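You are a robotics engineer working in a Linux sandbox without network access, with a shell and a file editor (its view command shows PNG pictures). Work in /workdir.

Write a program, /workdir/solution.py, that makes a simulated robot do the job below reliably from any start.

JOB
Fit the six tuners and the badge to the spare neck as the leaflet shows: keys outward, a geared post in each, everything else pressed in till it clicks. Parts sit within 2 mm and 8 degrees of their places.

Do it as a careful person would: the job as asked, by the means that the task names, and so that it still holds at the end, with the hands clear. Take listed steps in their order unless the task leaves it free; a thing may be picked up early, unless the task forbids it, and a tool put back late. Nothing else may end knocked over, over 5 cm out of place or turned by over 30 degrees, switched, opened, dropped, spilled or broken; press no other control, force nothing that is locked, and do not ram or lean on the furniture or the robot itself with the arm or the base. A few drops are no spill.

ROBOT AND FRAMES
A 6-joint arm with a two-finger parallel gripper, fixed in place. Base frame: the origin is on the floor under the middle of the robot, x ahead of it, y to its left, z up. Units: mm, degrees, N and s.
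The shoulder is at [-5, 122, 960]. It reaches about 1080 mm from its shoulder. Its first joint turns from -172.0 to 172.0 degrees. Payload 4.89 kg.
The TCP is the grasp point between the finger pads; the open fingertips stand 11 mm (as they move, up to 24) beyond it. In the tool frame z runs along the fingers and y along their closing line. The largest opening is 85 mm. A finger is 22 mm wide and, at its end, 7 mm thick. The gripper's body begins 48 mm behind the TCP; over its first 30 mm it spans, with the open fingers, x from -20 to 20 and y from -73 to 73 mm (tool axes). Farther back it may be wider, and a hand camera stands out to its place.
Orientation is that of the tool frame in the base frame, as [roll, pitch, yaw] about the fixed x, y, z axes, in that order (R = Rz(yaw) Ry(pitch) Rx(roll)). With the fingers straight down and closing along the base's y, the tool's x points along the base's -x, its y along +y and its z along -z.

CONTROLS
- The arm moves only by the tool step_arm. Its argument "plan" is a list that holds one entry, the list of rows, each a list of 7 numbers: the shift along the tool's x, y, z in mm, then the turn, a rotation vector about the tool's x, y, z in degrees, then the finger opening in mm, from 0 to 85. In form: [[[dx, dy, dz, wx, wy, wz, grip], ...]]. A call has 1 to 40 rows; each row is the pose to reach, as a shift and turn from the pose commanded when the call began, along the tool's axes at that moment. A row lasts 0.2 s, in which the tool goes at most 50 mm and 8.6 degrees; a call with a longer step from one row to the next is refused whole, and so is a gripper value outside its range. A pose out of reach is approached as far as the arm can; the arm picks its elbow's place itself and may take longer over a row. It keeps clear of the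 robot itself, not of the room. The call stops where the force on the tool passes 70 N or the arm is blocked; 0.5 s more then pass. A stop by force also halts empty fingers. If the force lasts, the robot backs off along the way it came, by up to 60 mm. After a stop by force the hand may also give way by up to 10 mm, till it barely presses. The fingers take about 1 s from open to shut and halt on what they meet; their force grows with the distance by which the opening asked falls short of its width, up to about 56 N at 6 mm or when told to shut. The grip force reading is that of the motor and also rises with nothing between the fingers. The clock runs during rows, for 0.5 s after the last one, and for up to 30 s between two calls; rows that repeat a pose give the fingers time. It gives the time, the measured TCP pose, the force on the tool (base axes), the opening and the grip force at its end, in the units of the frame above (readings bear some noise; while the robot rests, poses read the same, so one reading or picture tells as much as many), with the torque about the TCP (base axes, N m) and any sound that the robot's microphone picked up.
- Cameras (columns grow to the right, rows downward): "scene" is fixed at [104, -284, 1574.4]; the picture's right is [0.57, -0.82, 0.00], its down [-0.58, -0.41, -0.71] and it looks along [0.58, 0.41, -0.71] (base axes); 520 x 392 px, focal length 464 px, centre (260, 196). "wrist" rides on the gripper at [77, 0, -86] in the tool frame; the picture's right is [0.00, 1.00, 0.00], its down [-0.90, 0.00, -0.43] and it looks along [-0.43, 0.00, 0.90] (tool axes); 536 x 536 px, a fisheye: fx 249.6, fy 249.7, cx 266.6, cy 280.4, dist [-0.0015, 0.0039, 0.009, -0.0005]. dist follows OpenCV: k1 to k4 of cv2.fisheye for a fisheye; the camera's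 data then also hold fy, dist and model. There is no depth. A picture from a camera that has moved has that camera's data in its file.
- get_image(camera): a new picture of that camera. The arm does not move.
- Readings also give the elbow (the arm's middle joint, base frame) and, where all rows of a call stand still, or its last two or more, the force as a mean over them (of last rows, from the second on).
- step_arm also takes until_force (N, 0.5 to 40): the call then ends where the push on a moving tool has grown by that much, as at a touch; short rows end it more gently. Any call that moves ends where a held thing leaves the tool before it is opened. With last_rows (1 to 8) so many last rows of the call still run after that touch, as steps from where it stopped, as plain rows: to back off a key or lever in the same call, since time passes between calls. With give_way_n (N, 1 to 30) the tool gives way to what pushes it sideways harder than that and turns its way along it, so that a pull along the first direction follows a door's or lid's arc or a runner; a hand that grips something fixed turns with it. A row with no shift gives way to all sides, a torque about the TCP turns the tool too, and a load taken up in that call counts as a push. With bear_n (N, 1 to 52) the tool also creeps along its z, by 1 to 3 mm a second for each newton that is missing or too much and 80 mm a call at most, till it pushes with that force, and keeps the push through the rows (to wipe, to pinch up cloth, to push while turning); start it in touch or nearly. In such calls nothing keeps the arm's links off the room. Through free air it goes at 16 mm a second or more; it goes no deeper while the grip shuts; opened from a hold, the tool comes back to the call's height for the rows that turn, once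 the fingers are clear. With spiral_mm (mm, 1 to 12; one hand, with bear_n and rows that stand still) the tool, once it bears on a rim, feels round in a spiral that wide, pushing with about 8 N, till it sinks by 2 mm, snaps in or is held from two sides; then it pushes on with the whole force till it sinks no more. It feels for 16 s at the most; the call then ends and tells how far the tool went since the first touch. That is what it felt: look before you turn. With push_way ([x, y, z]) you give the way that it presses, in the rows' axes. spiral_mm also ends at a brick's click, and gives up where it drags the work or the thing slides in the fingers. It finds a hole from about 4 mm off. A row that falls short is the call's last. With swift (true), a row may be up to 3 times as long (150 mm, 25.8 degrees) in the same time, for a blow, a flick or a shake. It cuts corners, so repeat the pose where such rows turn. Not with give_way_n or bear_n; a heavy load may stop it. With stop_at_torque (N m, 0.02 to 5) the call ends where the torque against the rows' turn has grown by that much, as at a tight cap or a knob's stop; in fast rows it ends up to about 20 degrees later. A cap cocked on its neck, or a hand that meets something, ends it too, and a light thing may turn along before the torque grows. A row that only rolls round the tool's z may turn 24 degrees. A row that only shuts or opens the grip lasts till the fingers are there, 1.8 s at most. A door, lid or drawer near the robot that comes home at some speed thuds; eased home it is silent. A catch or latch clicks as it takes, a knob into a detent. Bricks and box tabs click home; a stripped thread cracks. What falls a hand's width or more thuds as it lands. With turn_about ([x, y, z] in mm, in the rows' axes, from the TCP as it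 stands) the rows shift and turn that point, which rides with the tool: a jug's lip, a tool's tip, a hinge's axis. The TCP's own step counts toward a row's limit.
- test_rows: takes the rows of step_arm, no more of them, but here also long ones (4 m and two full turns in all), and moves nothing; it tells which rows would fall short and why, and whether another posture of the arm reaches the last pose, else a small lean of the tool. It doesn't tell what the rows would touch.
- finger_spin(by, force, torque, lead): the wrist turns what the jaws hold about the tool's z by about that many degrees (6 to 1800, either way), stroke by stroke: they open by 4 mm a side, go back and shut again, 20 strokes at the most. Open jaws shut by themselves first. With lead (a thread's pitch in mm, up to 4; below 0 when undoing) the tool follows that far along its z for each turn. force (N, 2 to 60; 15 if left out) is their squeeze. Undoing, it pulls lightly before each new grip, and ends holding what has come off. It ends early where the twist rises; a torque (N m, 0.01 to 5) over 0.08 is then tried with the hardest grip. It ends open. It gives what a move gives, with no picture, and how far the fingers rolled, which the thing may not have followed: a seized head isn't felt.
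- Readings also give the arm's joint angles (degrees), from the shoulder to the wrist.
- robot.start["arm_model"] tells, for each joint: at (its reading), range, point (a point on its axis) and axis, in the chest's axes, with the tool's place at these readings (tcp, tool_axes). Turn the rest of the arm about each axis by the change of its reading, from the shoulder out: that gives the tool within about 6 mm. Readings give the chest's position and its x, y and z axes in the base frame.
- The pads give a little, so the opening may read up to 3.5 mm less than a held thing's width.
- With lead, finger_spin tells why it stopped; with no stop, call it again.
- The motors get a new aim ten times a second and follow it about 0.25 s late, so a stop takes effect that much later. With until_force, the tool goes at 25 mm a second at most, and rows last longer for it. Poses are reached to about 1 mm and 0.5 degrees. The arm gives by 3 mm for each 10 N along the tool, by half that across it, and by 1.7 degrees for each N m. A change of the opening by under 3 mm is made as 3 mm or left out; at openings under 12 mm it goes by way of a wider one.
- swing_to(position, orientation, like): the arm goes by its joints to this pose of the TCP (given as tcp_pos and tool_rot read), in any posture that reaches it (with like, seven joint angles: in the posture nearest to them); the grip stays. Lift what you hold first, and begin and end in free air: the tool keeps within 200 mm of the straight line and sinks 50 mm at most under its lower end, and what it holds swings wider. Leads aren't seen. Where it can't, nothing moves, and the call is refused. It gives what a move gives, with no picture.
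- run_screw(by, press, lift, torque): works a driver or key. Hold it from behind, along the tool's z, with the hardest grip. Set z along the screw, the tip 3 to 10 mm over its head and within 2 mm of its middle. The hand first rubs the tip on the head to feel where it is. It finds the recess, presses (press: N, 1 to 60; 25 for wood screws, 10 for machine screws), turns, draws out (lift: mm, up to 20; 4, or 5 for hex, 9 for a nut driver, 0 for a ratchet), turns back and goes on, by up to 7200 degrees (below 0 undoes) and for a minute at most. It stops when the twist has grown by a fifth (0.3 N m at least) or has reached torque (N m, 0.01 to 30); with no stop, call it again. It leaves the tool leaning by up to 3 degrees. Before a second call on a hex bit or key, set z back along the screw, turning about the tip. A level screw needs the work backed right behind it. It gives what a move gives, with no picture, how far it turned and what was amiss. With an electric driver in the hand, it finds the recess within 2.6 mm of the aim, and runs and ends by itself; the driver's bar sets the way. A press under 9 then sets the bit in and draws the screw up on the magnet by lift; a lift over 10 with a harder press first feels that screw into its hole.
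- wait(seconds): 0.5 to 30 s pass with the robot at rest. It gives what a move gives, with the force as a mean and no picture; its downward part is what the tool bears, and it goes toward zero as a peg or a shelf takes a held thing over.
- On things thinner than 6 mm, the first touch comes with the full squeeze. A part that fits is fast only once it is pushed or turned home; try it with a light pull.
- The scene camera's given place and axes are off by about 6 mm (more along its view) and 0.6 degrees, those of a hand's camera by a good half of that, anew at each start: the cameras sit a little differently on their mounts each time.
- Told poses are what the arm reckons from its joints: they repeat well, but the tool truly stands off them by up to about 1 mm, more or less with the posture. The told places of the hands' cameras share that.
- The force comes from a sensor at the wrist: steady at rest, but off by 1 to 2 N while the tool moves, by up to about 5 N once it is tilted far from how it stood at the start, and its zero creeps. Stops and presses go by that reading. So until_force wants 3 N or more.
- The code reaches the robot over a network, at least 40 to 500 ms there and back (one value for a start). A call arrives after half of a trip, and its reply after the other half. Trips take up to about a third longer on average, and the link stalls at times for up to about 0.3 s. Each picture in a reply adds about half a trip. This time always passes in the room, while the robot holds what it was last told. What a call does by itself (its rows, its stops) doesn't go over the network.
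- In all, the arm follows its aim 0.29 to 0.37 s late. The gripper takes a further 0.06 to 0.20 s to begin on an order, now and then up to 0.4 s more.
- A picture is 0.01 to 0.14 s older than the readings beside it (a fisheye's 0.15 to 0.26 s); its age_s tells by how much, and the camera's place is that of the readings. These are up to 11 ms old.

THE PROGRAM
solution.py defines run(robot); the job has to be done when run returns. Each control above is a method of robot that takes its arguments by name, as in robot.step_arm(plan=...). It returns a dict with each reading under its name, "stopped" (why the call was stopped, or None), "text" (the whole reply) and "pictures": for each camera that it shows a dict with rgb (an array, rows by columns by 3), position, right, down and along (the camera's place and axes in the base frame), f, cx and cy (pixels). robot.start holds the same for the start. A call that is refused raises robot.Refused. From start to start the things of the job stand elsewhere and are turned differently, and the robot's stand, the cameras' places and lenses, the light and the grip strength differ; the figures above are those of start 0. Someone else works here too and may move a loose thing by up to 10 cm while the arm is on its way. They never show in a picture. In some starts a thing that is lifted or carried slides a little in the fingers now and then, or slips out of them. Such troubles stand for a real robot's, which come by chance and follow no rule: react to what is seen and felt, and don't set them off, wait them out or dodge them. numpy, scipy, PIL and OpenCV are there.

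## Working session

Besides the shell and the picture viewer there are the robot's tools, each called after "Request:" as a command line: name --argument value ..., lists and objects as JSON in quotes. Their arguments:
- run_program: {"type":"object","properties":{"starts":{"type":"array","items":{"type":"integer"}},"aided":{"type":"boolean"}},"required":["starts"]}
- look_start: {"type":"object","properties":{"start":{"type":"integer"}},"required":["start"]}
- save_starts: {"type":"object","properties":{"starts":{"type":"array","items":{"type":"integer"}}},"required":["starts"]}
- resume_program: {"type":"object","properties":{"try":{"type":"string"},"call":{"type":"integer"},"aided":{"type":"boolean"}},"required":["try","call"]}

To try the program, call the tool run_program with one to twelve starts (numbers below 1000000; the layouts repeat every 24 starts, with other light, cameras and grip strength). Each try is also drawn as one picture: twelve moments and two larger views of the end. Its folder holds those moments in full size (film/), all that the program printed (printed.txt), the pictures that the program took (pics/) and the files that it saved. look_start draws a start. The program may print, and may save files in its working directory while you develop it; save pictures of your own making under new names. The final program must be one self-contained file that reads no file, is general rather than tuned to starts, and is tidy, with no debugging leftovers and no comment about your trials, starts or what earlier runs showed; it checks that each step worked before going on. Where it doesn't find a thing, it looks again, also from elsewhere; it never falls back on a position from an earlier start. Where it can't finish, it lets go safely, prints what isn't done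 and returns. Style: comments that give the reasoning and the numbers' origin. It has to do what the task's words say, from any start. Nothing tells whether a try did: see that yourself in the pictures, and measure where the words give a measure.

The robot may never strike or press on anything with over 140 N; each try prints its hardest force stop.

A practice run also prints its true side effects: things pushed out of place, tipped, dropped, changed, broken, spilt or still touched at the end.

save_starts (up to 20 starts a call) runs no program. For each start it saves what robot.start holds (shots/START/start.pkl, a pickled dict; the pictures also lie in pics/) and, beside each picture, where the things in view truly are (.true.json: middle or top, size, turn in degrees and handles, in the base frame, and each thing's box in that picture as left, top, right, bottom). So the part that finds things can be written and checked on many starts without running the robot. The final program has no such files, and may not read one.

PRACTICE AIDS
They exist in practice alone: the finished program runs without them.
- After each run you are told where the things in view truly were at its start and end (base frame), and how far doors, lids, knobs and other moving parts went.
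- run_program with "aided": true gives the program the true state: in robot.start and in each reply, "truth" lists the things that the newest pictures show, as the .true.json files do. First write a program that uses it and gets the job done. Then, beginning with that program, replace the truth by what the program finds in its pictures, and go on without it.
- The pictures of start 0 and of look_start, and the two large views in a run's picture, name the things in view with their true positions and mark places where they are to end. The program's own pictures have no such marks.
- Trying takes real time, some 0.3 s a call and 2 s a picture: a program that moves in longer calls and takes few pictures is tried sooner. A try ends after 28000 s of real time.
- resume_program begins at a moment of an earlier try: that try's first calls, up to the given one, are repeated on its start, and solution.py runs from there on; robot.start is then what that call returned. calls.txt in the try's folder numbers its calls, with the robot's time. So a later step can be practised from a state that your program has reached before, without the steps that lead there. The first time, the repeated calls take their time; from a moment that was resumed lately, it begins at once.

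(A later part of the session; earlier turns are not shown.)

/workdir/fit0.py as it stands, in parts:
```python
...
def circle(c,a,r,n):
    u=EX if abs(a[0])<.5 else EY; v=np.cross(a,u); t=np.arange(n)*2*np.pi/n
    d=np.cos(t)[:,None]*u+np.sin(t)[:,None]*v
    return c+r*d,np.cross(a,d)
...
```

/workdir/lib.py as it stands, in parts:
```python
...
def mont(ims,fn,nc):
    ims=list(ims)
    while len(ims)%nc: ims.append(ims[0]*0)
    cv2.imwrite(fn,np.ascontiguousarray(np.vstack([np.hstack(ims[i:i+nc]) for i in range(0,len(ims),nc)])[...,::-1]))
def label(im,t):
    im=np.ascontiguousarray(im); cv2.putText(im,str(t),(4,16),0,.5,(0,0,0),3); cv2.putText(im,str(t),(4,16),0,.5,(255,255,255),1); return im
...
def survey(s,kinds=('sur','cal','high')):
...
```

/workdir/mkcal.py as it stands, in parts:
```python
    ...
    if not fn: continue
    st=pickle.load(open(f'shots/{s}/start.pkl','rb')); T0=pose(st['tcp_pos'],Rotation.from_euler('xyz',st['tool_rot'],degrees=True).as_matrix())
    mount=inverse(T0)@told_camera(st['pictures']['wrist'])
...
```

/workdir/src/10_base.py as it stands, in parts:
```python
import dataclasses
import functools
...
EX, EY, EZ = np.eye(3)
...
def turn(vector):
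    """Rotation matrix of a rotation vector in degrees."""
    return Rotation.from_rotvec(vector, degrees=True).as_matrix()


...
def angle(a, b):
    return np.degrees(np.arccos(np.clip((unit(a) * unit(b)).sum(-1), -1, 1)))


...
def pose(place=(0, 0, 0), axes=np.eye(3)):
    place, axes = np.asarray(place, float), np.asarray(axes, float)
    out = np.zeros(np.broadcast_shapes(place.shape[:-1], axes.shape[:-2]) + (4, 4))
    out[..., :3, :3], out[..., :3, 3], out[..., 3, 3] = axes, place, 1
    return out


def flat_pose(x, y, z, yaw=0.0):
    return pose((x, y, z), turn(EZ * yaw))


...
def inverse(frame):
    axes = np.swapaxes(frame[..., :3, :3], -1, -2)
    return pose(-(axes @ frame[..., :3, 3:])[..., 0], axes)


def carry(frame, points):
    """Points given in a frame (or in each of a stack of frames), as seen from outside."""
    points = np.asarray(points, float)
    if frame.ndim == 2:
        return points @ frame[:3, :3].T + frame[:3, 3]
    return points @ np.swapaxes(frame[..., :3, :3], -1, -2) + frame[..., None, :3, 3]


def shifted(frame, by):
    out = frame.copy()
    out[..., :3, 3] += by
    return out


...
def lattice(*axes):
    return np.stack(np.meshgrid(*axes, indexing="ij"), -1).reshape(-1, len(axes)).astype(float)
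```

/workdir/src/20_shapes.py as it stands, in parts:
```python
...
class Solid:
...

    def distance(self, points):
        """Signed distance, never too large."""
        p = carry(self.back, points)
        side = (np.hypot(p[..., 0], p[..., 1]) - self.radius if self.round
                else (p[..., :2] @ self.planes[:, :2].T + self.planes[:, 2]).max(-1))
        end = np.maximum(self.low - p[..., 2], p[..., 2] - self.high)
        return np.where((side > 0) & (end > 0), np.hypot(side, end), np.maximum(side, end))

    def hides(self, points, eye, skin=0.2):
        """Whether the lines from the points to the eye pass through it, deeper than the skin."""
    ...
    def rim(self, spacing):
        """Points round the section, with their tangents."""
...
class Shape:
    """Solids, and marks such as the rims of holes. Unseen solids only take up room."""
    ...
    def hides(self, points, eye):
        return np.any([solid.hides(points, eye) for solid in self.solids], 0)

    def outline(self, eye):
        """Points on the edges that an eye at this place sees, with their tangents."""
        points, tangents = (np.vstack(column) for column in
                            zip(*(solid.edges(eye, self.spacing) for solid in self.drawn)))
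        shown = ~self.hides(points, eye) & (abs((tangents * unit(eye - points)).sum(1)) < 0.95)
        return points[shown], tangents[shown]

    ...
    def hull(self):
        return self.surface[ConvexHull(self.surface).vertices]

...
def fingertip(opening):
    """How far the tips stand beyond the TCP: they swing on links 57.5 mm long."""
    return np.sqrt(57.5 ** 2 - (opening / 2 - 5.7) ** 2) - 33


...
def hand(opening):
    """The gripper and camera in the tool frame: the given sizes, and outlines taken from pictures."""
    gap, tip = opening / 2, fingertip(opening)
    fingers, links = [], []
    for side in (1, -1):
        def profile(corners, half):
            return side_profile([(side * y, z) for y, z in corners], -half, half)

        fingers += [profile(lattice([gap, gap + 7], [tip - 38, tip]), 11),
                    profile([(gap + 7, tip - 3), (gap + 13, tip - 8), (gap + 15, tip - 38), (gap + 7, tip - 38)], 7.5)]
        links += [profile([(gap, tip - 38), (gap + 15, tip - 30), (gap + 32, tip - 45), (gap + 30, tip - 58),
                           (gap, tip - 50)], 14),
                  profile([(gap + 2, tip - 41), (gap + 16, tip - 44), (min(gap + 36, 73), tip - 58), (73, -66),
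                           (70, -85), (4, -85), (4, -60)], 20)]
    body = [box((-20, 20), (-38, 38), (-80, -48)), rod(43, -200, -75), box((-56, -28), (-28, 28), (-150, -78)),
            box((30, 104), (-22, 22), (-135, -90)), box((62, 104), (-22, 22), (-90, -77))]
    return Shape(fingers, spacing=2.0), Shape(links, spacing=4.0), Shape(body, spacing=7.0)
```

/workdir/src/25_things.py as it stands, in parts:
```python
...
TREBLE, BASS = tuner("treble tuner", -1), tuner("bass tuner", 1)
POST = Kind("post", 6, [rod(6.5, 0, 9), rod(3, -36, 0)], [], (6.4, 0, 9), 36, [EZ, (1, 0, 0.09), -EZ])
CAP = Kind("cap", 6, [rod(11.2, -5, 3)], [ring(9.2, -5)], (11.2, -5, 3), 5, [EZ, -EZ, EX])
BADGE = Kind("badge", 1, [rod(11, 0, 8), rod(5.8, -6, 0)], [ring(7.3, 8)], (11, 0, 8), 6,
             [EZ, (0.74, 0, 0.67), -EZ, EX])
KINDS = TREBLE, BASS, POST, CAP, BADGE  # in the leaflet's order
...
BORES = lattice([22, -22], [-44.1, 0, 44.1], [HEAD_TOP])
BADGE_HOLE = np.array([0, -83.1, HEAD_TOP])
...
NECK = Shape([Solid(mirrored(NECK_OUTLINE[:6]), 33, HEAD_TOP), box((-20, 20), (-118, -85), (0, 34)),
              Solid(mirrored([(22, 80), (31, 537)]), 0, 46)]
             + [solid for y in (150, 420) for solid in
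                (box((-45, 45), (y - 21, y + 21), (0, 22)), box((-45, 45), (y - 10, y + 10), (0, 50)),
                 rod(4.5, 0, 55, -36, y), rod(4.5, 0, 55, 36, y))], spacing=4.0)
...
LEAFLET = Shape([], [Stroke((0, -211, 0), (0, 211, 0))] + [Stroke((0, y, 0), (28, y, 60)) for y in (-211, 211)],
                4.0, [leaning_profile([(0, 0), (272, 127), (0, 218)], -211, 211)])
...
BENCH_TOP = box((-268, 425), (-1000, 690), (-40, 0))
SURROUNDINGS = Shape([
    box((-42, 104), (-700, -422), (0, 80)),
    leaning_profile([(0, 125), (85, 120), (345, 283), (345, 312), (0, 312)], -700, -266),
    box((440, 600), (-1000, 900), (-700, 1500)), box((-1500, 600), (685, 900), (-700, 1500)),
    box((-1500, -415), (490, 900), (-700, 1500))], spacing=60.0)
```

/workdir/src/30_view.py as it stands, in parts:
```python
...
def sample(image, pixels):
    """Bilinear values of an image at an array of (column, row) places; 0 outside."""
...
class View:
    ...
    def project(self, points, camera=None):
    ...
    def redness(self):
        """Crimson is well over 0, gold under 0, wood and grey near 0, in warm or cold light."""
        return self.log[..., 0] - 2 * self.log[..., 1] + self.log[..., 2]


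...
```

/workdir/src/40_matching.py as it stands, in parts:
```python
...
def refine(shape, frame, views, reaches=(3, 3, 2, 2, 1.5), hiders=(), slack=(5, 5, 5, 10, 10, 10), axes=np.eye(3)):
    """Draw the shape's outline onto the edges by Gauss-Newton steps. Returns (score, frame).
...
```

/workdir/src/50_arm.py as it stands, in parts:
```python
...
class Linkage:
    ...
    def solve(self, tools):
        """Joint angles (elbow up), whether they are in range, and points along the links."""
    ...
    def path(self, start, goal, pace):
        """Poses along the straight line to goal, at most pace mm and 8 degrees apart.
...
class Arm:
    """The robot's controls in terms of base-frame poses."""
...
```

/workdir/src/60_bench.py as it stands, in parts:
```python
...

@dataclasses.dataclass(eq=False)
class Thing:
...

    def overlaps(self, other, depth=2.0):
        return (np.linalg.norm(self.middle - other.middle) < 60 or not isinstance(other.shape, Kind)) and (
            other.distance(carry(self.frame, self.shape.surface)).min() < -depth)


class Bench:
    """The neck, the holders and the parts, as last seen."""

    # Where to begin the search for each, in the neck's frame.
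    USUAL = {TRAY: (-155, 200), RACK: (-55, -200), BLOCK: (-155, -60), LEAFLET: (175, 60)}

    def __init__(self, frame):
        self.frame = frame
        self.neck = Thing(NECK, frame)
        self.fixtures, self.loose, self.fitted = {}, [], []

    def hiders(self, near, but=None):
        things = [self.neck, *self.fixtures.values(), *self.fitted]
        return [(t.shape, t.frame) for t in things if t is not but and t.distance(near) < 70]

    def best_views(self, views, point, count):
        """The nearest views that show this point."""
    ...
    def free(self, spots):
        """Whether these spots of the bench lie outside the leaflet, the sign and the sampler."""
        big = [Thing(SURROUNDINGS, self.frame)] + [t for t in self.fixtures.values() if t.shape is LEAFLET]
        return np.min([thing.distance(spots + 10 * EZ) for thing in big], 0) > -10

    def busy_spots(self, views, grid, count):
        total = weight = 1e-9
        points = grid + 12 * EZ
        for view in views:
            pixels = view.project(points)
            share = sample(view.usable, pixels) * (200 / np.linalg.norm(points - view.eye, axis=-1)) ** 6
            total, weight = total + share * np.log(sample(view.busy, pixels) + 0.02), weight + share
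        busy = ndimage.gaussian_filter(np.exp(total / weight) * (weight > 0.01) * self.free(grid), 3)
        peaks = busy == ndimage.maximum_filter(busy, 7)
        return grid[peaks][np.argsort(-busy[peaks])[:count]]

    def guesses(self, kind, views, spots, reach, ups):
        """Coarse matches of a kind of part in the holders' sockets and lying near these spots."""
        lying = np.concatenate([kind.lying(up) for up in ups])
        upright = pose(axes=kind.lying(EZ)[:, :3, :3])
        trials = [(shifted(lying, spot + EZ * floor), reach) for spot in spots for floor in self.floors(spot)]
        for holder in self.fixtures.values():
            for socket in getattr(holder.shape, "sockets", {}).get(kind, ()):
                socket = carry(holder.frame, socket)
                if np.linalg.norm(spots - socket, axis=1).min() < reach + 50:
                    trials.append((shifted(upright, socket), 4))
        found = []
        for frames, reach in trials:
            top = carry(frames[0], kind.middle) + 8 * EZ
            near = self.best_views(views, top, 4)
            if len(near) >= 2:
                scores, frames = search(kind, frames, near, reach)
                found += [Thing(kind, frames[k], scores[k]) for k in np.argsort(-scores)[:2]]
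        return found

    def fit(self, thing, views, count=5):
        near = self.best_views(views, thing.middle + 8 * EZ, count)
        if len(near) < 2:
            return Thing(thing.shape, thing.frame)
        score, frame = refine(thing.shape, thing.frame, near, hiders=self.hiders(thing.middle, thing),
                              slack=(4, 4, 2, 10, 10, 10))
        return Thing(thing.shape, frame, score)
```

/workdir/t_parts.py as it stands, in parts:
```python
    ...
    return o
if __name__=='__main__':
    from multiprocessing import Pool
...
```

```bash
cd /workdir; python3 - <<'E'
s=open('src/60_bench.py').read()
a=s.index('    def overlaps'); b=s.index('class Bench')
s=s[:a]+'''    def overlaps(self, other):
        """Whether the two claim the same room, beyond touching."""
        return np.linalg.norm(self.middle - other.middle) < 50 and any(
            (a.distance(carry(b.frame, b.shape.surface)) < 1).mean() > 0.2 for a, b in ((self, other), (other, self)))

    @functools.cached_property
    def solids(self):
        return [solid.placed(self.frame) for solid in self.shape.solids]

    def yellowness(self, views):
        """Brass reads 0.16 or more in any light, pearl 0.05 or less."""
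        values = []
        for view in views:
            points = self.shape.surface
            points = carry(self.frame, points[~self.shape.hides(points, carry(inverse(self.frame), view.eye))])
            values.append(-np.median(sample(view.redness(), view.project(0.8 * points + 0.2 * self.middle))))
        return np.median(values)


'''+s[b:]
a=s.index('    def fit(self')
s=s[:a]+'''    def fit(self, thing, views):
        """The thing drawn onto the edges in the nearest views; its score is 0 if it is not there."""
        kind = thing.shape
        near = self.best_views(views, thing.middle + 8 * EZ, 5)
        if len(near) < 2:
            return Thing(kind, thing.frame)
        score, frame = refine(kind, thing.frame, near, hiders=self.hiders(thing.middle), slack=(4, 4, 2, 10, 10, 10))
        thing = Thing(kind, frame, score)
        # Caps and the badge are discs of one size.
        if kind in (CAP, BADGE) and (thing.yellowness(near) > 0.11) != (kind is CAP):
            thing.score = 0
        return thing

    def best_fits(self, guesses, views, count):
        """Fit the best guesses, a few at most at each place."""
        chosen = []
        for guess in sorted(guesses, key=lambda thing: -thing.score):
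            rivals = sum(np.linalg.norm(guess.middle - other.middle) < 10 for other in chosen)
            if len(chosen) < count and rivals < (3 if guess.shape.keyed else 2):
                chosen.append(guess)
        return [self.fit(guess, views) for guess in chosen]

    def admit(self, found):
        """Enter what was found in the list of loose parts, the clearest first, as many as there are."""
        things, self.loose = sorted(self.loose + found, key=lambda thing: -thing.score), []
        for thing in things:
            if (thing.score > SEEN and self.missing(thing.shape) > 0
                    and not any(thing.overlaps(other) for other in self.loose + self.fitted)):
                self.loose.append(thing)

    def missing(self, kind):
        return kind.count - sum(thing.shape is kind for thing in self.loose + self.fitted)

    def find_parts(self, views, kinds, centre=None, radius=np.inf, thorough=False):
        """Search the bench, or a round piece of it. Unless thorough, only for parts right side up."""
        xs, ys = np.arange(-270, 300, 3), np.arange(-440, 620, 3)
        grid = carry(self.frame, lattice(xs, ys, [0])).reshape(len(xs), len(ys), 3)
        wanted = self.free(grid)
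        if centre is not None:
            wanted &= np.linalg.norm((grid - centre)[..., :2], axis=-1) < radius
        tiles = grid[6::13, 6::13][wanted[6::13, 6::13]]
        found = []
        for kind in kinds:
            if kind.keyed:
                spots = self.busy_spots(views, grid, wanted, 24)
                guesses = self.guesses(kind, views, spots, 15, kind.ups[:None if thorough else 2])
            else:
                guesses = self.guesses(kind, views, tiles, 21, kind.ups[:None if thorough else 1])
            found += self.best_fits(guesses, views, 30 if kind.keyed or thorough else 16)
        self.admit(found)

    def solids(self, but=()):
        """All that the hand must keep clear of."""
        things = [self.neck, self.surroundings, *self.fixtures.values(), *self.fitted, *self.loose]
        if LEAFLET not in self.fixtures:
            things += [Thing(LEAFLET, self.frame @ flat_pose(110, y, 0)) for y in (-40, 160)]
        return [BENCH_TOP.placed(self.frame)] + [s for thing in things if thing not in but for s in thing.solids]
'''
s=s.replace('''    def busy_spots(self, views, grid, count):''','''    def busy_spots(self, views, grid, wanted, count):''')
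s=s.replace("(weight > 0.01) * self.free(grid), 3)\n        peaks = busy == ndimage.maximum_filter(busy, 7)","(weight > 0.01) * wanted, 3)\n        peaks = (busy == ndimage.maximum_filter(busy, 7)) & (busy > 0.05)")
s=s.replace("big = [Thing(SURROUNDINGS, self.frame)] +","big = [self.surroundings] +")
s=s.replace("        self.neck = Thing(NECK, frame)\n","        self.neck, self.surroundings = Thing(NECK, frame), Thing(SURROUNDINGS, frame)\n")
s=s.replace('''    def hiders(self, near, but=None):
        things = [self.neck, *self.fixtures.values(), *self.fitted]
        return [(t.shape, t.frame) for t in things if t is not but and t.distance(near) < 70]''','''    def hiders(self, near):
        things = [self.neck, *self.fixtures.values(), *self.fitted]
        return [(thing.shape, thing.frame) for thing in things if thing.distance(near) < 70]''')
s=s.replace("if np.linalg.norm(spots - socket, axis=1).min() < reach + 50:","if (np.linalg.norm(spots - socket, axis=1) < reach + 50).any():")
s=s.replace('''@dataclasses.dataclass(eq=False)''','''SEEN = 0.3  # share of the outline on edges; true parts reach 0.35 to 0.75, stray edges up to about 0.35


@dataclasses.dataclass(eq=False)''')
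open('src/60_bench.py','w').write(s)
s=open('src/20_shapes.py').read()
s=s.replace('''    def distance(self, points):
        """Signed distance, never too large."""''','''    def placed(self, frame):
        moved = copy.copy(self)
        moved.frame = frame @ self.frame
        moved.back = inverse(moved.frame)
        return moved

    def distance(self, points):
        """Signed distance, never too large."""''')
s=s.replace("return Shape(fingers, spacing=2.0), Shape(links, spacing=4.0), Shape(body, spacing=7.0)","return Shape(fingers, spacing=2.0), Shape(links, spacing=5.0), Shape(body, spacing=8.0)")
open('src/20_shapes.py','w').write(s)
E
sed -i 's/^import dataclasses/import copy\nimport dataclasses/' src/10_base.py
cat > src/70_planning.py <<'E'


# ---------------------------------------------------------------- planning

class Cloud:
    """Surface points in small bundles, so that most of them need not be tested one by one."""

    def __init__(self, *groups):
        """Each group is (points, margin); the margin covers the gaps between the points."""
        bundles = [(bundle, margin) for points, margin in groups for bundle in self.split(points)]
        self.points, self.margins = (np.array(column) for column in zip(*bundles))
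        self.centres = (self.points.min(1) + self.points.max(1)) / 2
        self.radii = np.linalg.norm(self.points - self.centres[:, None], axis=2).max(1) + self.margins

    def split(self, points, size=40):
        if len(points) <= size:
            return [np.resize(points, (size, 3))]
        order = np.argsort(points[:, np.ptp(points, axis=0).argmax()])
        return [bundle for half in np.array_split(points[order], 2) for bundle in self.split(half)]

    def clearance(self, frames, solids, enough):
        """For each frame, the least distance to the solids, capped at enough."""
        least = np.full(len(frames), float(enough))
        centres = carry(frames, self.centres)
        reach = (np.linalg.norm(self.centres, axis=1) + self.radii).max() + enough
        for solid in solids:
            near = np.flatnonzero((least > -3) & (solid.distance(frames[:, :3, 3]) < reach))
            if len(near):
                rows, bundles = np.nonzero(solid.distance(centres[near]) - self.radii < least[near, None])
                gaps = solid.distance(carry(frames[near[rows]], self.points[bundles])).min(1) - self.margins[bundles]
                np.minimum.at(least, near[rows], gaps)
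        return least


@functools.cache
def hand_cloud(opening):
    return Cloud(*zip((shape.surface for shape in hand(opening)), (0, 2, 5)))


@functools.cache
def part_cloud(kind):
    return Cloud((kind.surface, 0))


def shut_width(kind):
    return round(2 * kind.wall[0])


def open_width(kind):
    """4.5 mm a side is three times the error of the arm and the camera together."""
    return shut_width(kind) + 9


def crowding(clearance):
    """The cost of a clearance. Under 1 mm is within the arm's own error."""
    return np.where(clearance < 0.9, np.inf, 7 / np.maximum(clearance, 0.9))


SPINS = pose(axes=turn(EZ * np.arange(0, 360, 15)[:, None]))


@functools.cache
def grips(kind):
    """Tool poses in the part's frame that pinch its round wall, and what each costs in itself.

    The fingers may lean about their closing line, so that a part that lies askew goes in upright.
    """
    _, low, high = kind.wall
    tip = fingertip(shut_width(kind))
    lean, aside, depth = lattice(np.arange(-50, 51, 10), [-7.5, -4, 0, 4, 7.5], [0.5, 2.5, 4, 7]).T
    tools = (pose((0, 0, high - 4), turn(EY * (180 + lean[:, None])))
             @ pose(np.c_[-aside, 0 * aside, depth - tip]))
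    wall = carry(inverse(tools), EZ * np.arange(low + 0.125, high, 0.25)[:, None])
    length = 0.25 * ((abs(wall[..., 0]) < 10.5) & (wall[..., 2] < tip - 0.4)).sum(1)
    costs = np.where(length >= 4, 14 / np.maximum(length, 1) + (aside / 8) ** 2, np.inf)
    if kind.keyed:
        tools, costs = (SPINS[:, None] @ tools).reshape(-1, 4, 4), np.tile(costs, len(SPINS))
        room = [hand_cloud(width).clearance(tools, kind.solids[2:], 4) for width in (shut_width(kind), open_width(kind))]
        costs = costs + 0.6 * crowding(np.minimum(*room))
    return tools[np.isfinite(costs)], costs[np.isfinite(costs)]


@dataclasses.dataclass
class Plan:
    cost: float
    pick: np.ndarray   # the tool's pose as it grips
    place: np.ndarray  # the tool's pose as it lets go


class Planner:
    def __init__(self, arm, bench):
        self.arm, self.bench = arm, bench

    def room(self, tools, opening, solids, enough):
        """The hand's and the arm's clearance at each pose; below 0 where it is out of reach."""
        _, fine, links = self.arm.linkage.solve(tools)
        least = np.full(len(tools), -9.0)
        if fine.any():
            # The wrist's and the forearm's housings are under 55 mm in radius.
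            arm = np.min([solid.distance(links[fine]).min(1) for solid in solids], 0) - 55
            least[fine] = np.minimum(arm, hand_cloud(round(opening)).clearance(tools[fine], solids, enough))
        return least

    def effort(self, tools, opening, easy_tilt):
        """What a pose costs before its neighbours are minded: its tilt, and the turn to get there."""
        joints, fine, _ = self.arm.linkage.solve(tools)
        fine &= self.arm.linkage.solve(shifted(tools, 60 * EZ - 30 * tools[..., :3, 2]))[1]
        lowest = (tools[..., 2, :3] @ hand(opening)[0].hull.T).min(-1) + tools[..., 2, 3]
        cost = (angle(tools[..., :3, 2], -EZ) / easy_tilt) ** 2
        cost += abs(joints[..., 5] - self.arm.linkage.solve(self.arm.tool)[0][5]) / 150
        return np.where(fine & (lowest > self.bench.frame[2, 3] + 0.9), cost, np.inf)

    def crowded(self, tools, costs, kind, solids):
        """These costs, with that of the room round the fingers, open and shut and on their way in."""
        live = np.isfinite(costs)
        tools, least = tools[live], np.full(live.sum(), 7.0)
        for back, width in ((0, open_width(kind)), (0, shut_width(kind)), (30, open_width(kind))):
            fits = least > 0.9
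            if fits.any():
                least[fits] = np.minimum(least[fits], self.room(tools[fits] @ pose(-back * EZ), width, solids, 7))
        costs = costs.copy()
        costs[live] += crowding(least)
        return costs

    def grasp(self, thing, targets, ignoring=(), easy_tilt=15):
        """The best grip that takes the thing from where it lies to one of the target frames."""
        kind = thing.shape
        tools, own = grips(kind)
        spins = SPINS[:1] if kind.keyed else SPINS
        picks = thing.frame @ spins @ tools[:, None]
        pick_costs = self.effort(picks, open_width(kind), 35)
        usable = np.isfinite(pick_costs.min(1))
        picks, pick_costs, tools, own = picks[usable], pick_costs[usable], tools[usable], own[usable]
        places = (targets[:, None] @ spins).reshape(-1, 4, 4) @ tools[:, None]
        place_costs = self.effort(places, open_width(kind), easy_tilt)
        # Clearances are slow to work out, so the grips are tried in order of their lower bounds.
        bounds = own + pick_costs.min(1) + place_costs.min(1) + 2 * crowding(7)
        order, best = np.argsort(bounds), Plan(np.inf, None, None)
        solids = self.bench.solids(but=(thing, *ignoring))
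        size = max(200 // len(spins), 1)
        for batch in (order[k:k + size] for k in range(0, len(order), size)):
            if bounds[batch[0]] >= best.cost:
                break
            here = self.crowded(picks[batch], pick_costs[batch], kind, solids)
            there = self.crowded(places[batch], place_costs[batch] + 0 * np.isfinite(here.min(1))[:, None]
                                 + np.where(np.isfinite(here.min(1)), 0, np.inf)[:, None], kind, solids)
            totals = own[batch] + here.min(1) + there.min(1)
            k = totals.argmin()
            if totals[k] < best.cost:
                best = Plan(totals[k], picks[batch[k], here[k].argmin()], places[batch[k], there[k].argmin()])
        return best if best.pick is not None else None
E
sed -i 's/place_costs\[batch\] + 0 \* np.isfinite(here.min(1))\[:, None\]$/place_costs[batch]/' src/70_planning.py
cat >> src/25_things.py <<'E'


def seats(kind):
    """Where the parts of a kind belong, in the neck's frame. The keys point outward."""
    if kind is BADGE:
        return [pose(BADGE_HOLE)]
    if kind.keyed:
        side = 1 if kind is TREBLE else -1
        return [flat_pose(*bore, -90 * side) for bore in BORES if bore[0] * side > 0]
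    # A post's gear lies on the cup's floor, a cap on its rim.
    return [pose(bore + EZ * (5.7 if kind is POST else 14.9)) for bore in BORES]
E
cat > t_plan.py <<'E'
from lib import *
FX=pickle.load(open('FX.pkl','rb'))
class R: pass
def one(s):
    t0=time.time(); F,V,T=survey(s,('sur','cal')); B=Bench(shifted(F,[0,0,-49])); B.fixtures={sh:Thing(sh,f) for sh,f in zip(B.USUAL,FX[s])}
    try: B.loose=[Thing(KINDS[k],f,c) for k,f,c in pickle.load(open(f'/tmp/loose{s}.pkl','rb'))]
    except FileNotFoundError:
        B.find_parts(V,KINDS); miss=[k for k in KINDS if B.missing(k)]
        if miss: B.find_parts(V,miss,thorough=True)
        pickle.dump([(KINDS.index(t.shape),t.frame,t.score) for t in B.loose],open(f'/tmp/loose{s}.pkl','wb'))
    t1=time.time(); r=R(); r.start=pickle.load(open(f'shots/{s}/start.pkl','rb')); P=Planner(Arm(r),B); o=f'{s}'
    bad=[t['name'][:4]+str(t['tilt']) for t in T if 'holder' not in t['name'] and not any(u.shape.name in t['name'] and np.linalg.norm(u.middle-t['centre'])<3.5 for u in B.loose)]
    for k in KINDS:
        o+=' |'; S=[B.frame@x for x in seats(k)]
        for t in [t for t in B.loose if t.shape is k]:
            seat=S.pop(0); p=P.grasp(t,shifted(seat,EZ*(13 if k is POST else 0))[None])
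            if p is None: o+=f' X{carry(inverse(B.frame),t.middle).round()}'
            else:
                a,b=angle(p.pick[:3,2],-EZ),angle(p.place[:3,2],-EZ); o+=f' {p.cost:.0f}'+(f'({a:.0f},{b:.0f})' if k.keyed or max(a,b)>3 else '')
            B.loose.remove(t); B.fitted.append(Thing(k,seat))
    return o+f' missed {bad} {t1-t0:.0f}s {time.time()-t1:.0f}s'
if __name__=='__main__':
    from multiprocessing import Pool
    with Pool(2) as p:
        for o in p.imap(one,eval(sys.argv[1])): print(o,flush=True)
E
export OMP_NUM_THREADS=1 OPENBLAS_NUM_THREADS=1; time timeout 570 python3 t_plan.py 'range(24)'
```

```text
0 | 9(46,0) 9(47,0) 7(21,0) | 9(36,10) 7(2,0) 7(22,0) | 5 10(13,0) 4 4 4 4 | 7(4,0) 7(3,0) 7(5,0) 7(5,0) 7(6,0) 7(6,0) | 7(4,0) missed [] 19s 33s
1 | 10(11,10) 7(21,0) 7(19,0) | 10(31,20) 9(13,10) 10(38,10) | 4 X[-52. -75.  22.] 4 5 4 5 | 7 7(4,0) 7 7(4,0) 7(3,0) 7 | 7 missed [] 20s 27s
2 | 8(21,0) 9(48,0) 7(22,0) | 7(2,0) 9(37,10) 7(21,0) | 4 4 4 5 5 4 | 7 7 7 7 7 7(3,0) | 7(6,0) missed [] 16s 26s
3 | 7(2,0) 7(3,0) 14(21,30) | 7(20,0) 7(21,0) 11(23,30) | 4 4 4 4 4 X[ 188. -241.   22.] | 7(3,0) 7(4,0) 8(5,0) 7(5,0) 7(3,0) 7 | 22(42,40) missed [] 17s 23s
4 | 7(2,0) 6(2,0) 6(2,0) | 9(38,10) 6(2,0) 9(48,0) | X[-51. -45.  23.] 4 X[62. -9. 22.] 4(4,0) 4 4(6,0) | 7(4,0) 7(7,0) 7(6,0) 7 7(6,0) 7(7,0) | 7(6,0) missed ['gear0'] 17s 27s
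5 | 9(47,0) 7(22,0) 7(2,0) | 7(21,0) 7(21,0) 7(2,0) | 4 4 4 4 4 4 | 7 7 7 7 7(4,0) 7(4,0) | 7(7,0) missed [] 15s 26s
6 | X[-61. 123.  11.] 7(21,0) 19(9,50) | 12(42,10) 26(8,50) 6(2,0) | 6 5 4 4 4 4 | 7 7 7(3,0) 7(4,0) 7(3,0) 7 | 7(15,0) missed [] 14s 25s
7 | 15(45,10) X[-43. 211.  12.] 7(21,0) | 7(2,0) 7(3,0) 8(13,10) | 11(20,20) 4 4 4 4 7(21,20) | 8 7(3,0) 8 7(4,0) 7 7(3,0) | 23(47,40) missed [] 14s 26s
8 | X[-60. 256.  12.] 6(2,0) 8(9,10) | 9(10,10) 6(20,0) 9(39,10) | 5 4 4 X[-57. -52.  22.] 4 5(11,10) | 7(4,0) 7(4,0) 7 7 7 7 | 7(5,0) missed ['treb33'] 16s 31s
9 | 8(48,0) 9(37,10) 7(22,0) | 7(3,0) 9(49,0) 9(12,10) | 4 X[63. 35. 22.] 8(24,20) 4 4(4,0) 4 | 7 7 7(3,0) 7 7 7(5,0) | 7(8,0) missed ['gear0', 'bass46'] 14s 34s
10 | 8(12,10) 7(21,0) 8(48,0) | 17(47,0) 10(37,10) 7(21,0) | X[54. 44. 22.] 4 4 4 4 4 | 7 7 7 7 7 7 | 10(5,0) missed [] 17s 29s
11 | 10(28,20) 6(2,0) 7(20,0) | 7(21,0) 11(26,20) 6(2,0) | 4 5(11,10) 5 4 5 5 | 7 7(3,0) 7(5,0) 7(3,0) 7 7(5,0) | 7 missed [] 20s 31s
12 | 9(27,20) 6(2,0) X[-46. 302.  12.] | 25(14,50) 7(23,0) 6(2,0) | 4 4 4 4 4 4 | 7 7 7 7 7 7 | 7(6,0) missed ['gear0'] 14s 28s
13 | 12(46,0) 7(21,0) 7(2,0) | 9(37,10) 7(2,0) 10(37,10) | 4 4 6 4 4(8,0) 4 | 7(4,0) 7(3,0) 7 7 7 7 | X[85.  1.  5.] missed ['gear0'] 15s 29s
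14 | 11(37,10) 7(3,0) 7(20,0) | 9(47,0) 8(10,10) 7(2,0) | 4 4 4 4 4 4 | 7 7 7 7 7 7 | 7 missed [] 15s 27s
15 | 10(40,10) 9(39,10) 6(1,0) | 11(30,20) 9(49,0) 6(3,0) | 6 4 4 4 12(29,30) 4 | 7(3,0) 7(5,0) 7(4,0) 7(3,0) 7 7(4,0) | 7(9,0) missed ['gear85'] 14s 27s
16 | 9(36,10) 7(1,0) 7(1,0) | 9(37,10) X[-61. 299.  13.] 8(49,0) | 4 X[63. 21. 23.] 6(10,10) 4 5 4 | 7 7 7 7 7 7 | 7 missed [] 16s 26s
17 | 9(39,10) 10(15,0) 7(3,0) | 9(51,0) 7(2,0) | X[-62. -55.  22.] 5 4 4(3,0) 4 4 | 7(3,0) 7 11(18,0) 7 7(4,0) 4 | 8(10,0) missed ['gear0', 'treb2', 'bass47', 'bass21', 'tune0'] 21s 20s
18 | 11(19,0) X[-44. 236.  11.] 7(21,0) | 7(22,0) 9(11,10) 8(47,0) | 4 4 10(20,20) 4 4 4 | 7 7 7 7(5,0) 7(4,0) 7(6,0) | 7(4,0) missed [] 16s 28s
19 | 10(27,20) 8(46,0) 7(23,0) | X[66. 43. 12.] 9(39,10) 6(2,0) | 4 4 4 4 6 4 | 7(3,0) 7(4,0) 7(6,0) 7(4,0) 7(6,0) 7(5,0) | 7(5,0) missed [] 17s 29s
20 | 7(2,0) 7(2,0) X[-61. 172.  12.] | 7(21,0) 9(46,0) 7(22,0) | 4 5 4 5 X[ 63. -26.  22.] 4 | 7 7(3,0) 7(5,0) 7(6,0) 7(5,0) 7(4,0) | 7(6,0) missed [] 15s 26s
21 | 7(2,0) 9(38,10) 7(21,0) | 8(13,10) 9(38,10) 8(47,0) | 4 7 4 7(11,10) 4 7(10,10) | 7 7(3,0) 7(4,0) 7 7(3,0) 7(4,0) | 7(8,0) missed [] 15s 26s
22 | 7(2,0) X[-44. 355.  13.] 9(9,20) | 7(2,0) 7(2,0) 9(46,0) | 4 4 4 5 4 4 | 7 7(5,0) 7(4,0) 7 7 7(3,0) | 7(4,0) missed [] 13s 26s
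23 | 11(20,0) 10(12,10) 7(21,0) | 10(48,0) 7(21,0) 7(21,0) | 4 4 4 4 4 5 | 7(3,0) 7 7 7 7 7(3,0) | 7 missed [] 15s 28s
real	8m48.936s
user	17m12.293s
sys	0m2.992s
```

```bash
cd /workdir; cat >> lib.py <<'E'
def crop(v,X,mm=45,sz=240,things=(),gamma=.7):
    uv=v.project(X); h=mm*250/np.linalg.norm(v.eye-X); k=sz/(2*h)
    im=cv2.warpAffine(np.uint8(255*(v.rgb/255)**gamma),np.array([[k,0,sz/2-k*uv[0]],[0,k,sz/2-k*uv[1]]]),(sz,sz),flags=cv2.INTER_CUBIC)
    for t in things:
        for q in (v.project(carry(t.frame,t.shape.outline(carry(inverse(t.frame),v.eye))[0]))-uv)*k+sz/2: cv2.circle(im,(int(round(q[0])),int(round(q[1]))),0,(0,255,255),-1)
    return im
def bench(s):
    F,V,T=survey(s,('sur','cal')); B=Bench(shifted(F,[0,0,-49])); B.fixtures={sh:Thing(sh,f) for sh,f in zip(B.USUAL,pickle.load(open('/workdir/FX.pkl','rb'))[s])}
    B.loose=[Thing(KINDS[k],f,c) for k,f,c in pickle.load(open(f'/tmp/loose{s}.pkl','rb'))]
    return B,V,T
E
cat > /tmp/a.py <<'E'
import sys; sys.path.insert(0,'/workdir')
from lib import *
ims=[]
for s,p in ((6,(-61,123)),(7,(-43,211)),(8,(-60,256)),(12,(-46,302)),(16,(-61,299)),(18,(-44,236)),(19,(66,43)),(20,(-61,172)),(22,(-44,355)),(13,(85,1))):
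    B,V,T=bench(s); X=carry(B.frame,(*p,12)); t=min(B.loose,key=lambda t:np.linalg.norm(t.middle-X))
    v=B.best_views(V,X+8*EZ,1)[0]; ims.append(label(crop(v,X,things=[t,B.neck]),f'{s} {angle(t.frame[:3,2],EZ):.0f} {t.score:.2f}'))
for s in (4,9,12,13,15):
    B,V,T=bench(s)
    for t in T:
        if 'post' in t['name'] and not any(u.shape is POST and np.linalg.norm(u.middle-t['centre'])<3.5 for u in B.loose):
            X=np.array(t['centre']); W=B.best_views(V,X+8*EZ,4); print(s,carry(inverse(B.frame),X),len(W),[(carry(inverse(B.frame),u.middle).round(),round(u.score,2)) for u in B.loose if u.shape is POST and not any(np.linalg.norm(u.middle-q['centre'])<3.5 for q in T)],[round(u.score,2) for u in B.loose if u.shape is POST])
            ims.append(label(crop(W[0] if W else V[0],X,things=[u for u in B.loose if np.linalg.norm(u.middle-X)<30]),s))
mont(ims,'v/a.png',5)
E
python3 /tmp/a.py
```

```text
4 [-207.5  -62.5   22.1] 4 [(array([-271., -440.,   24.]), np.float64(0.38))] [np.float64(0.59), np.float64(0.58), np.float64(0.57), np.float64(0.45), np.float64(0.44), np.float64(0.38)]
9 [ 179.9 -191.7   22.2] 4 [(array([-272., -344.,   25.]), np.float64(0.4))] [np.float64(0.57), np.float64(0.5), np.float64(0.45), np.float64(0.43), np.float64(0.4), np.float64(0.39)]
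12 [-227.9   48.3   22.2] 4 [(array([-230., -428.,   23.]), np.float64(0.33))] [np.float64(0.52), np.float64(0.5), np.float64(0.49), np.float64(0.45), np.float64(0.43), np.float64(0.33)]
13 [ -48.1 -286.8   22.3] 4 [(array([-102., -446.,   26.]), np.float64(0.36))] [np.float64(0.42), np.float64(0.39), np.float64(0.39), np.float64(0.38), np.float64(0.36), np.float64(0.36)]
15 [57.4 87.5  4.6] 4 [(array([-271.,  -26.,   22.]), np.float64(0.32))] [np.float64(0.5), np.float64(0.48), np.float64(0.46), np.float64(0.44), np.float64(0.35), np.float64(0.32)]
```

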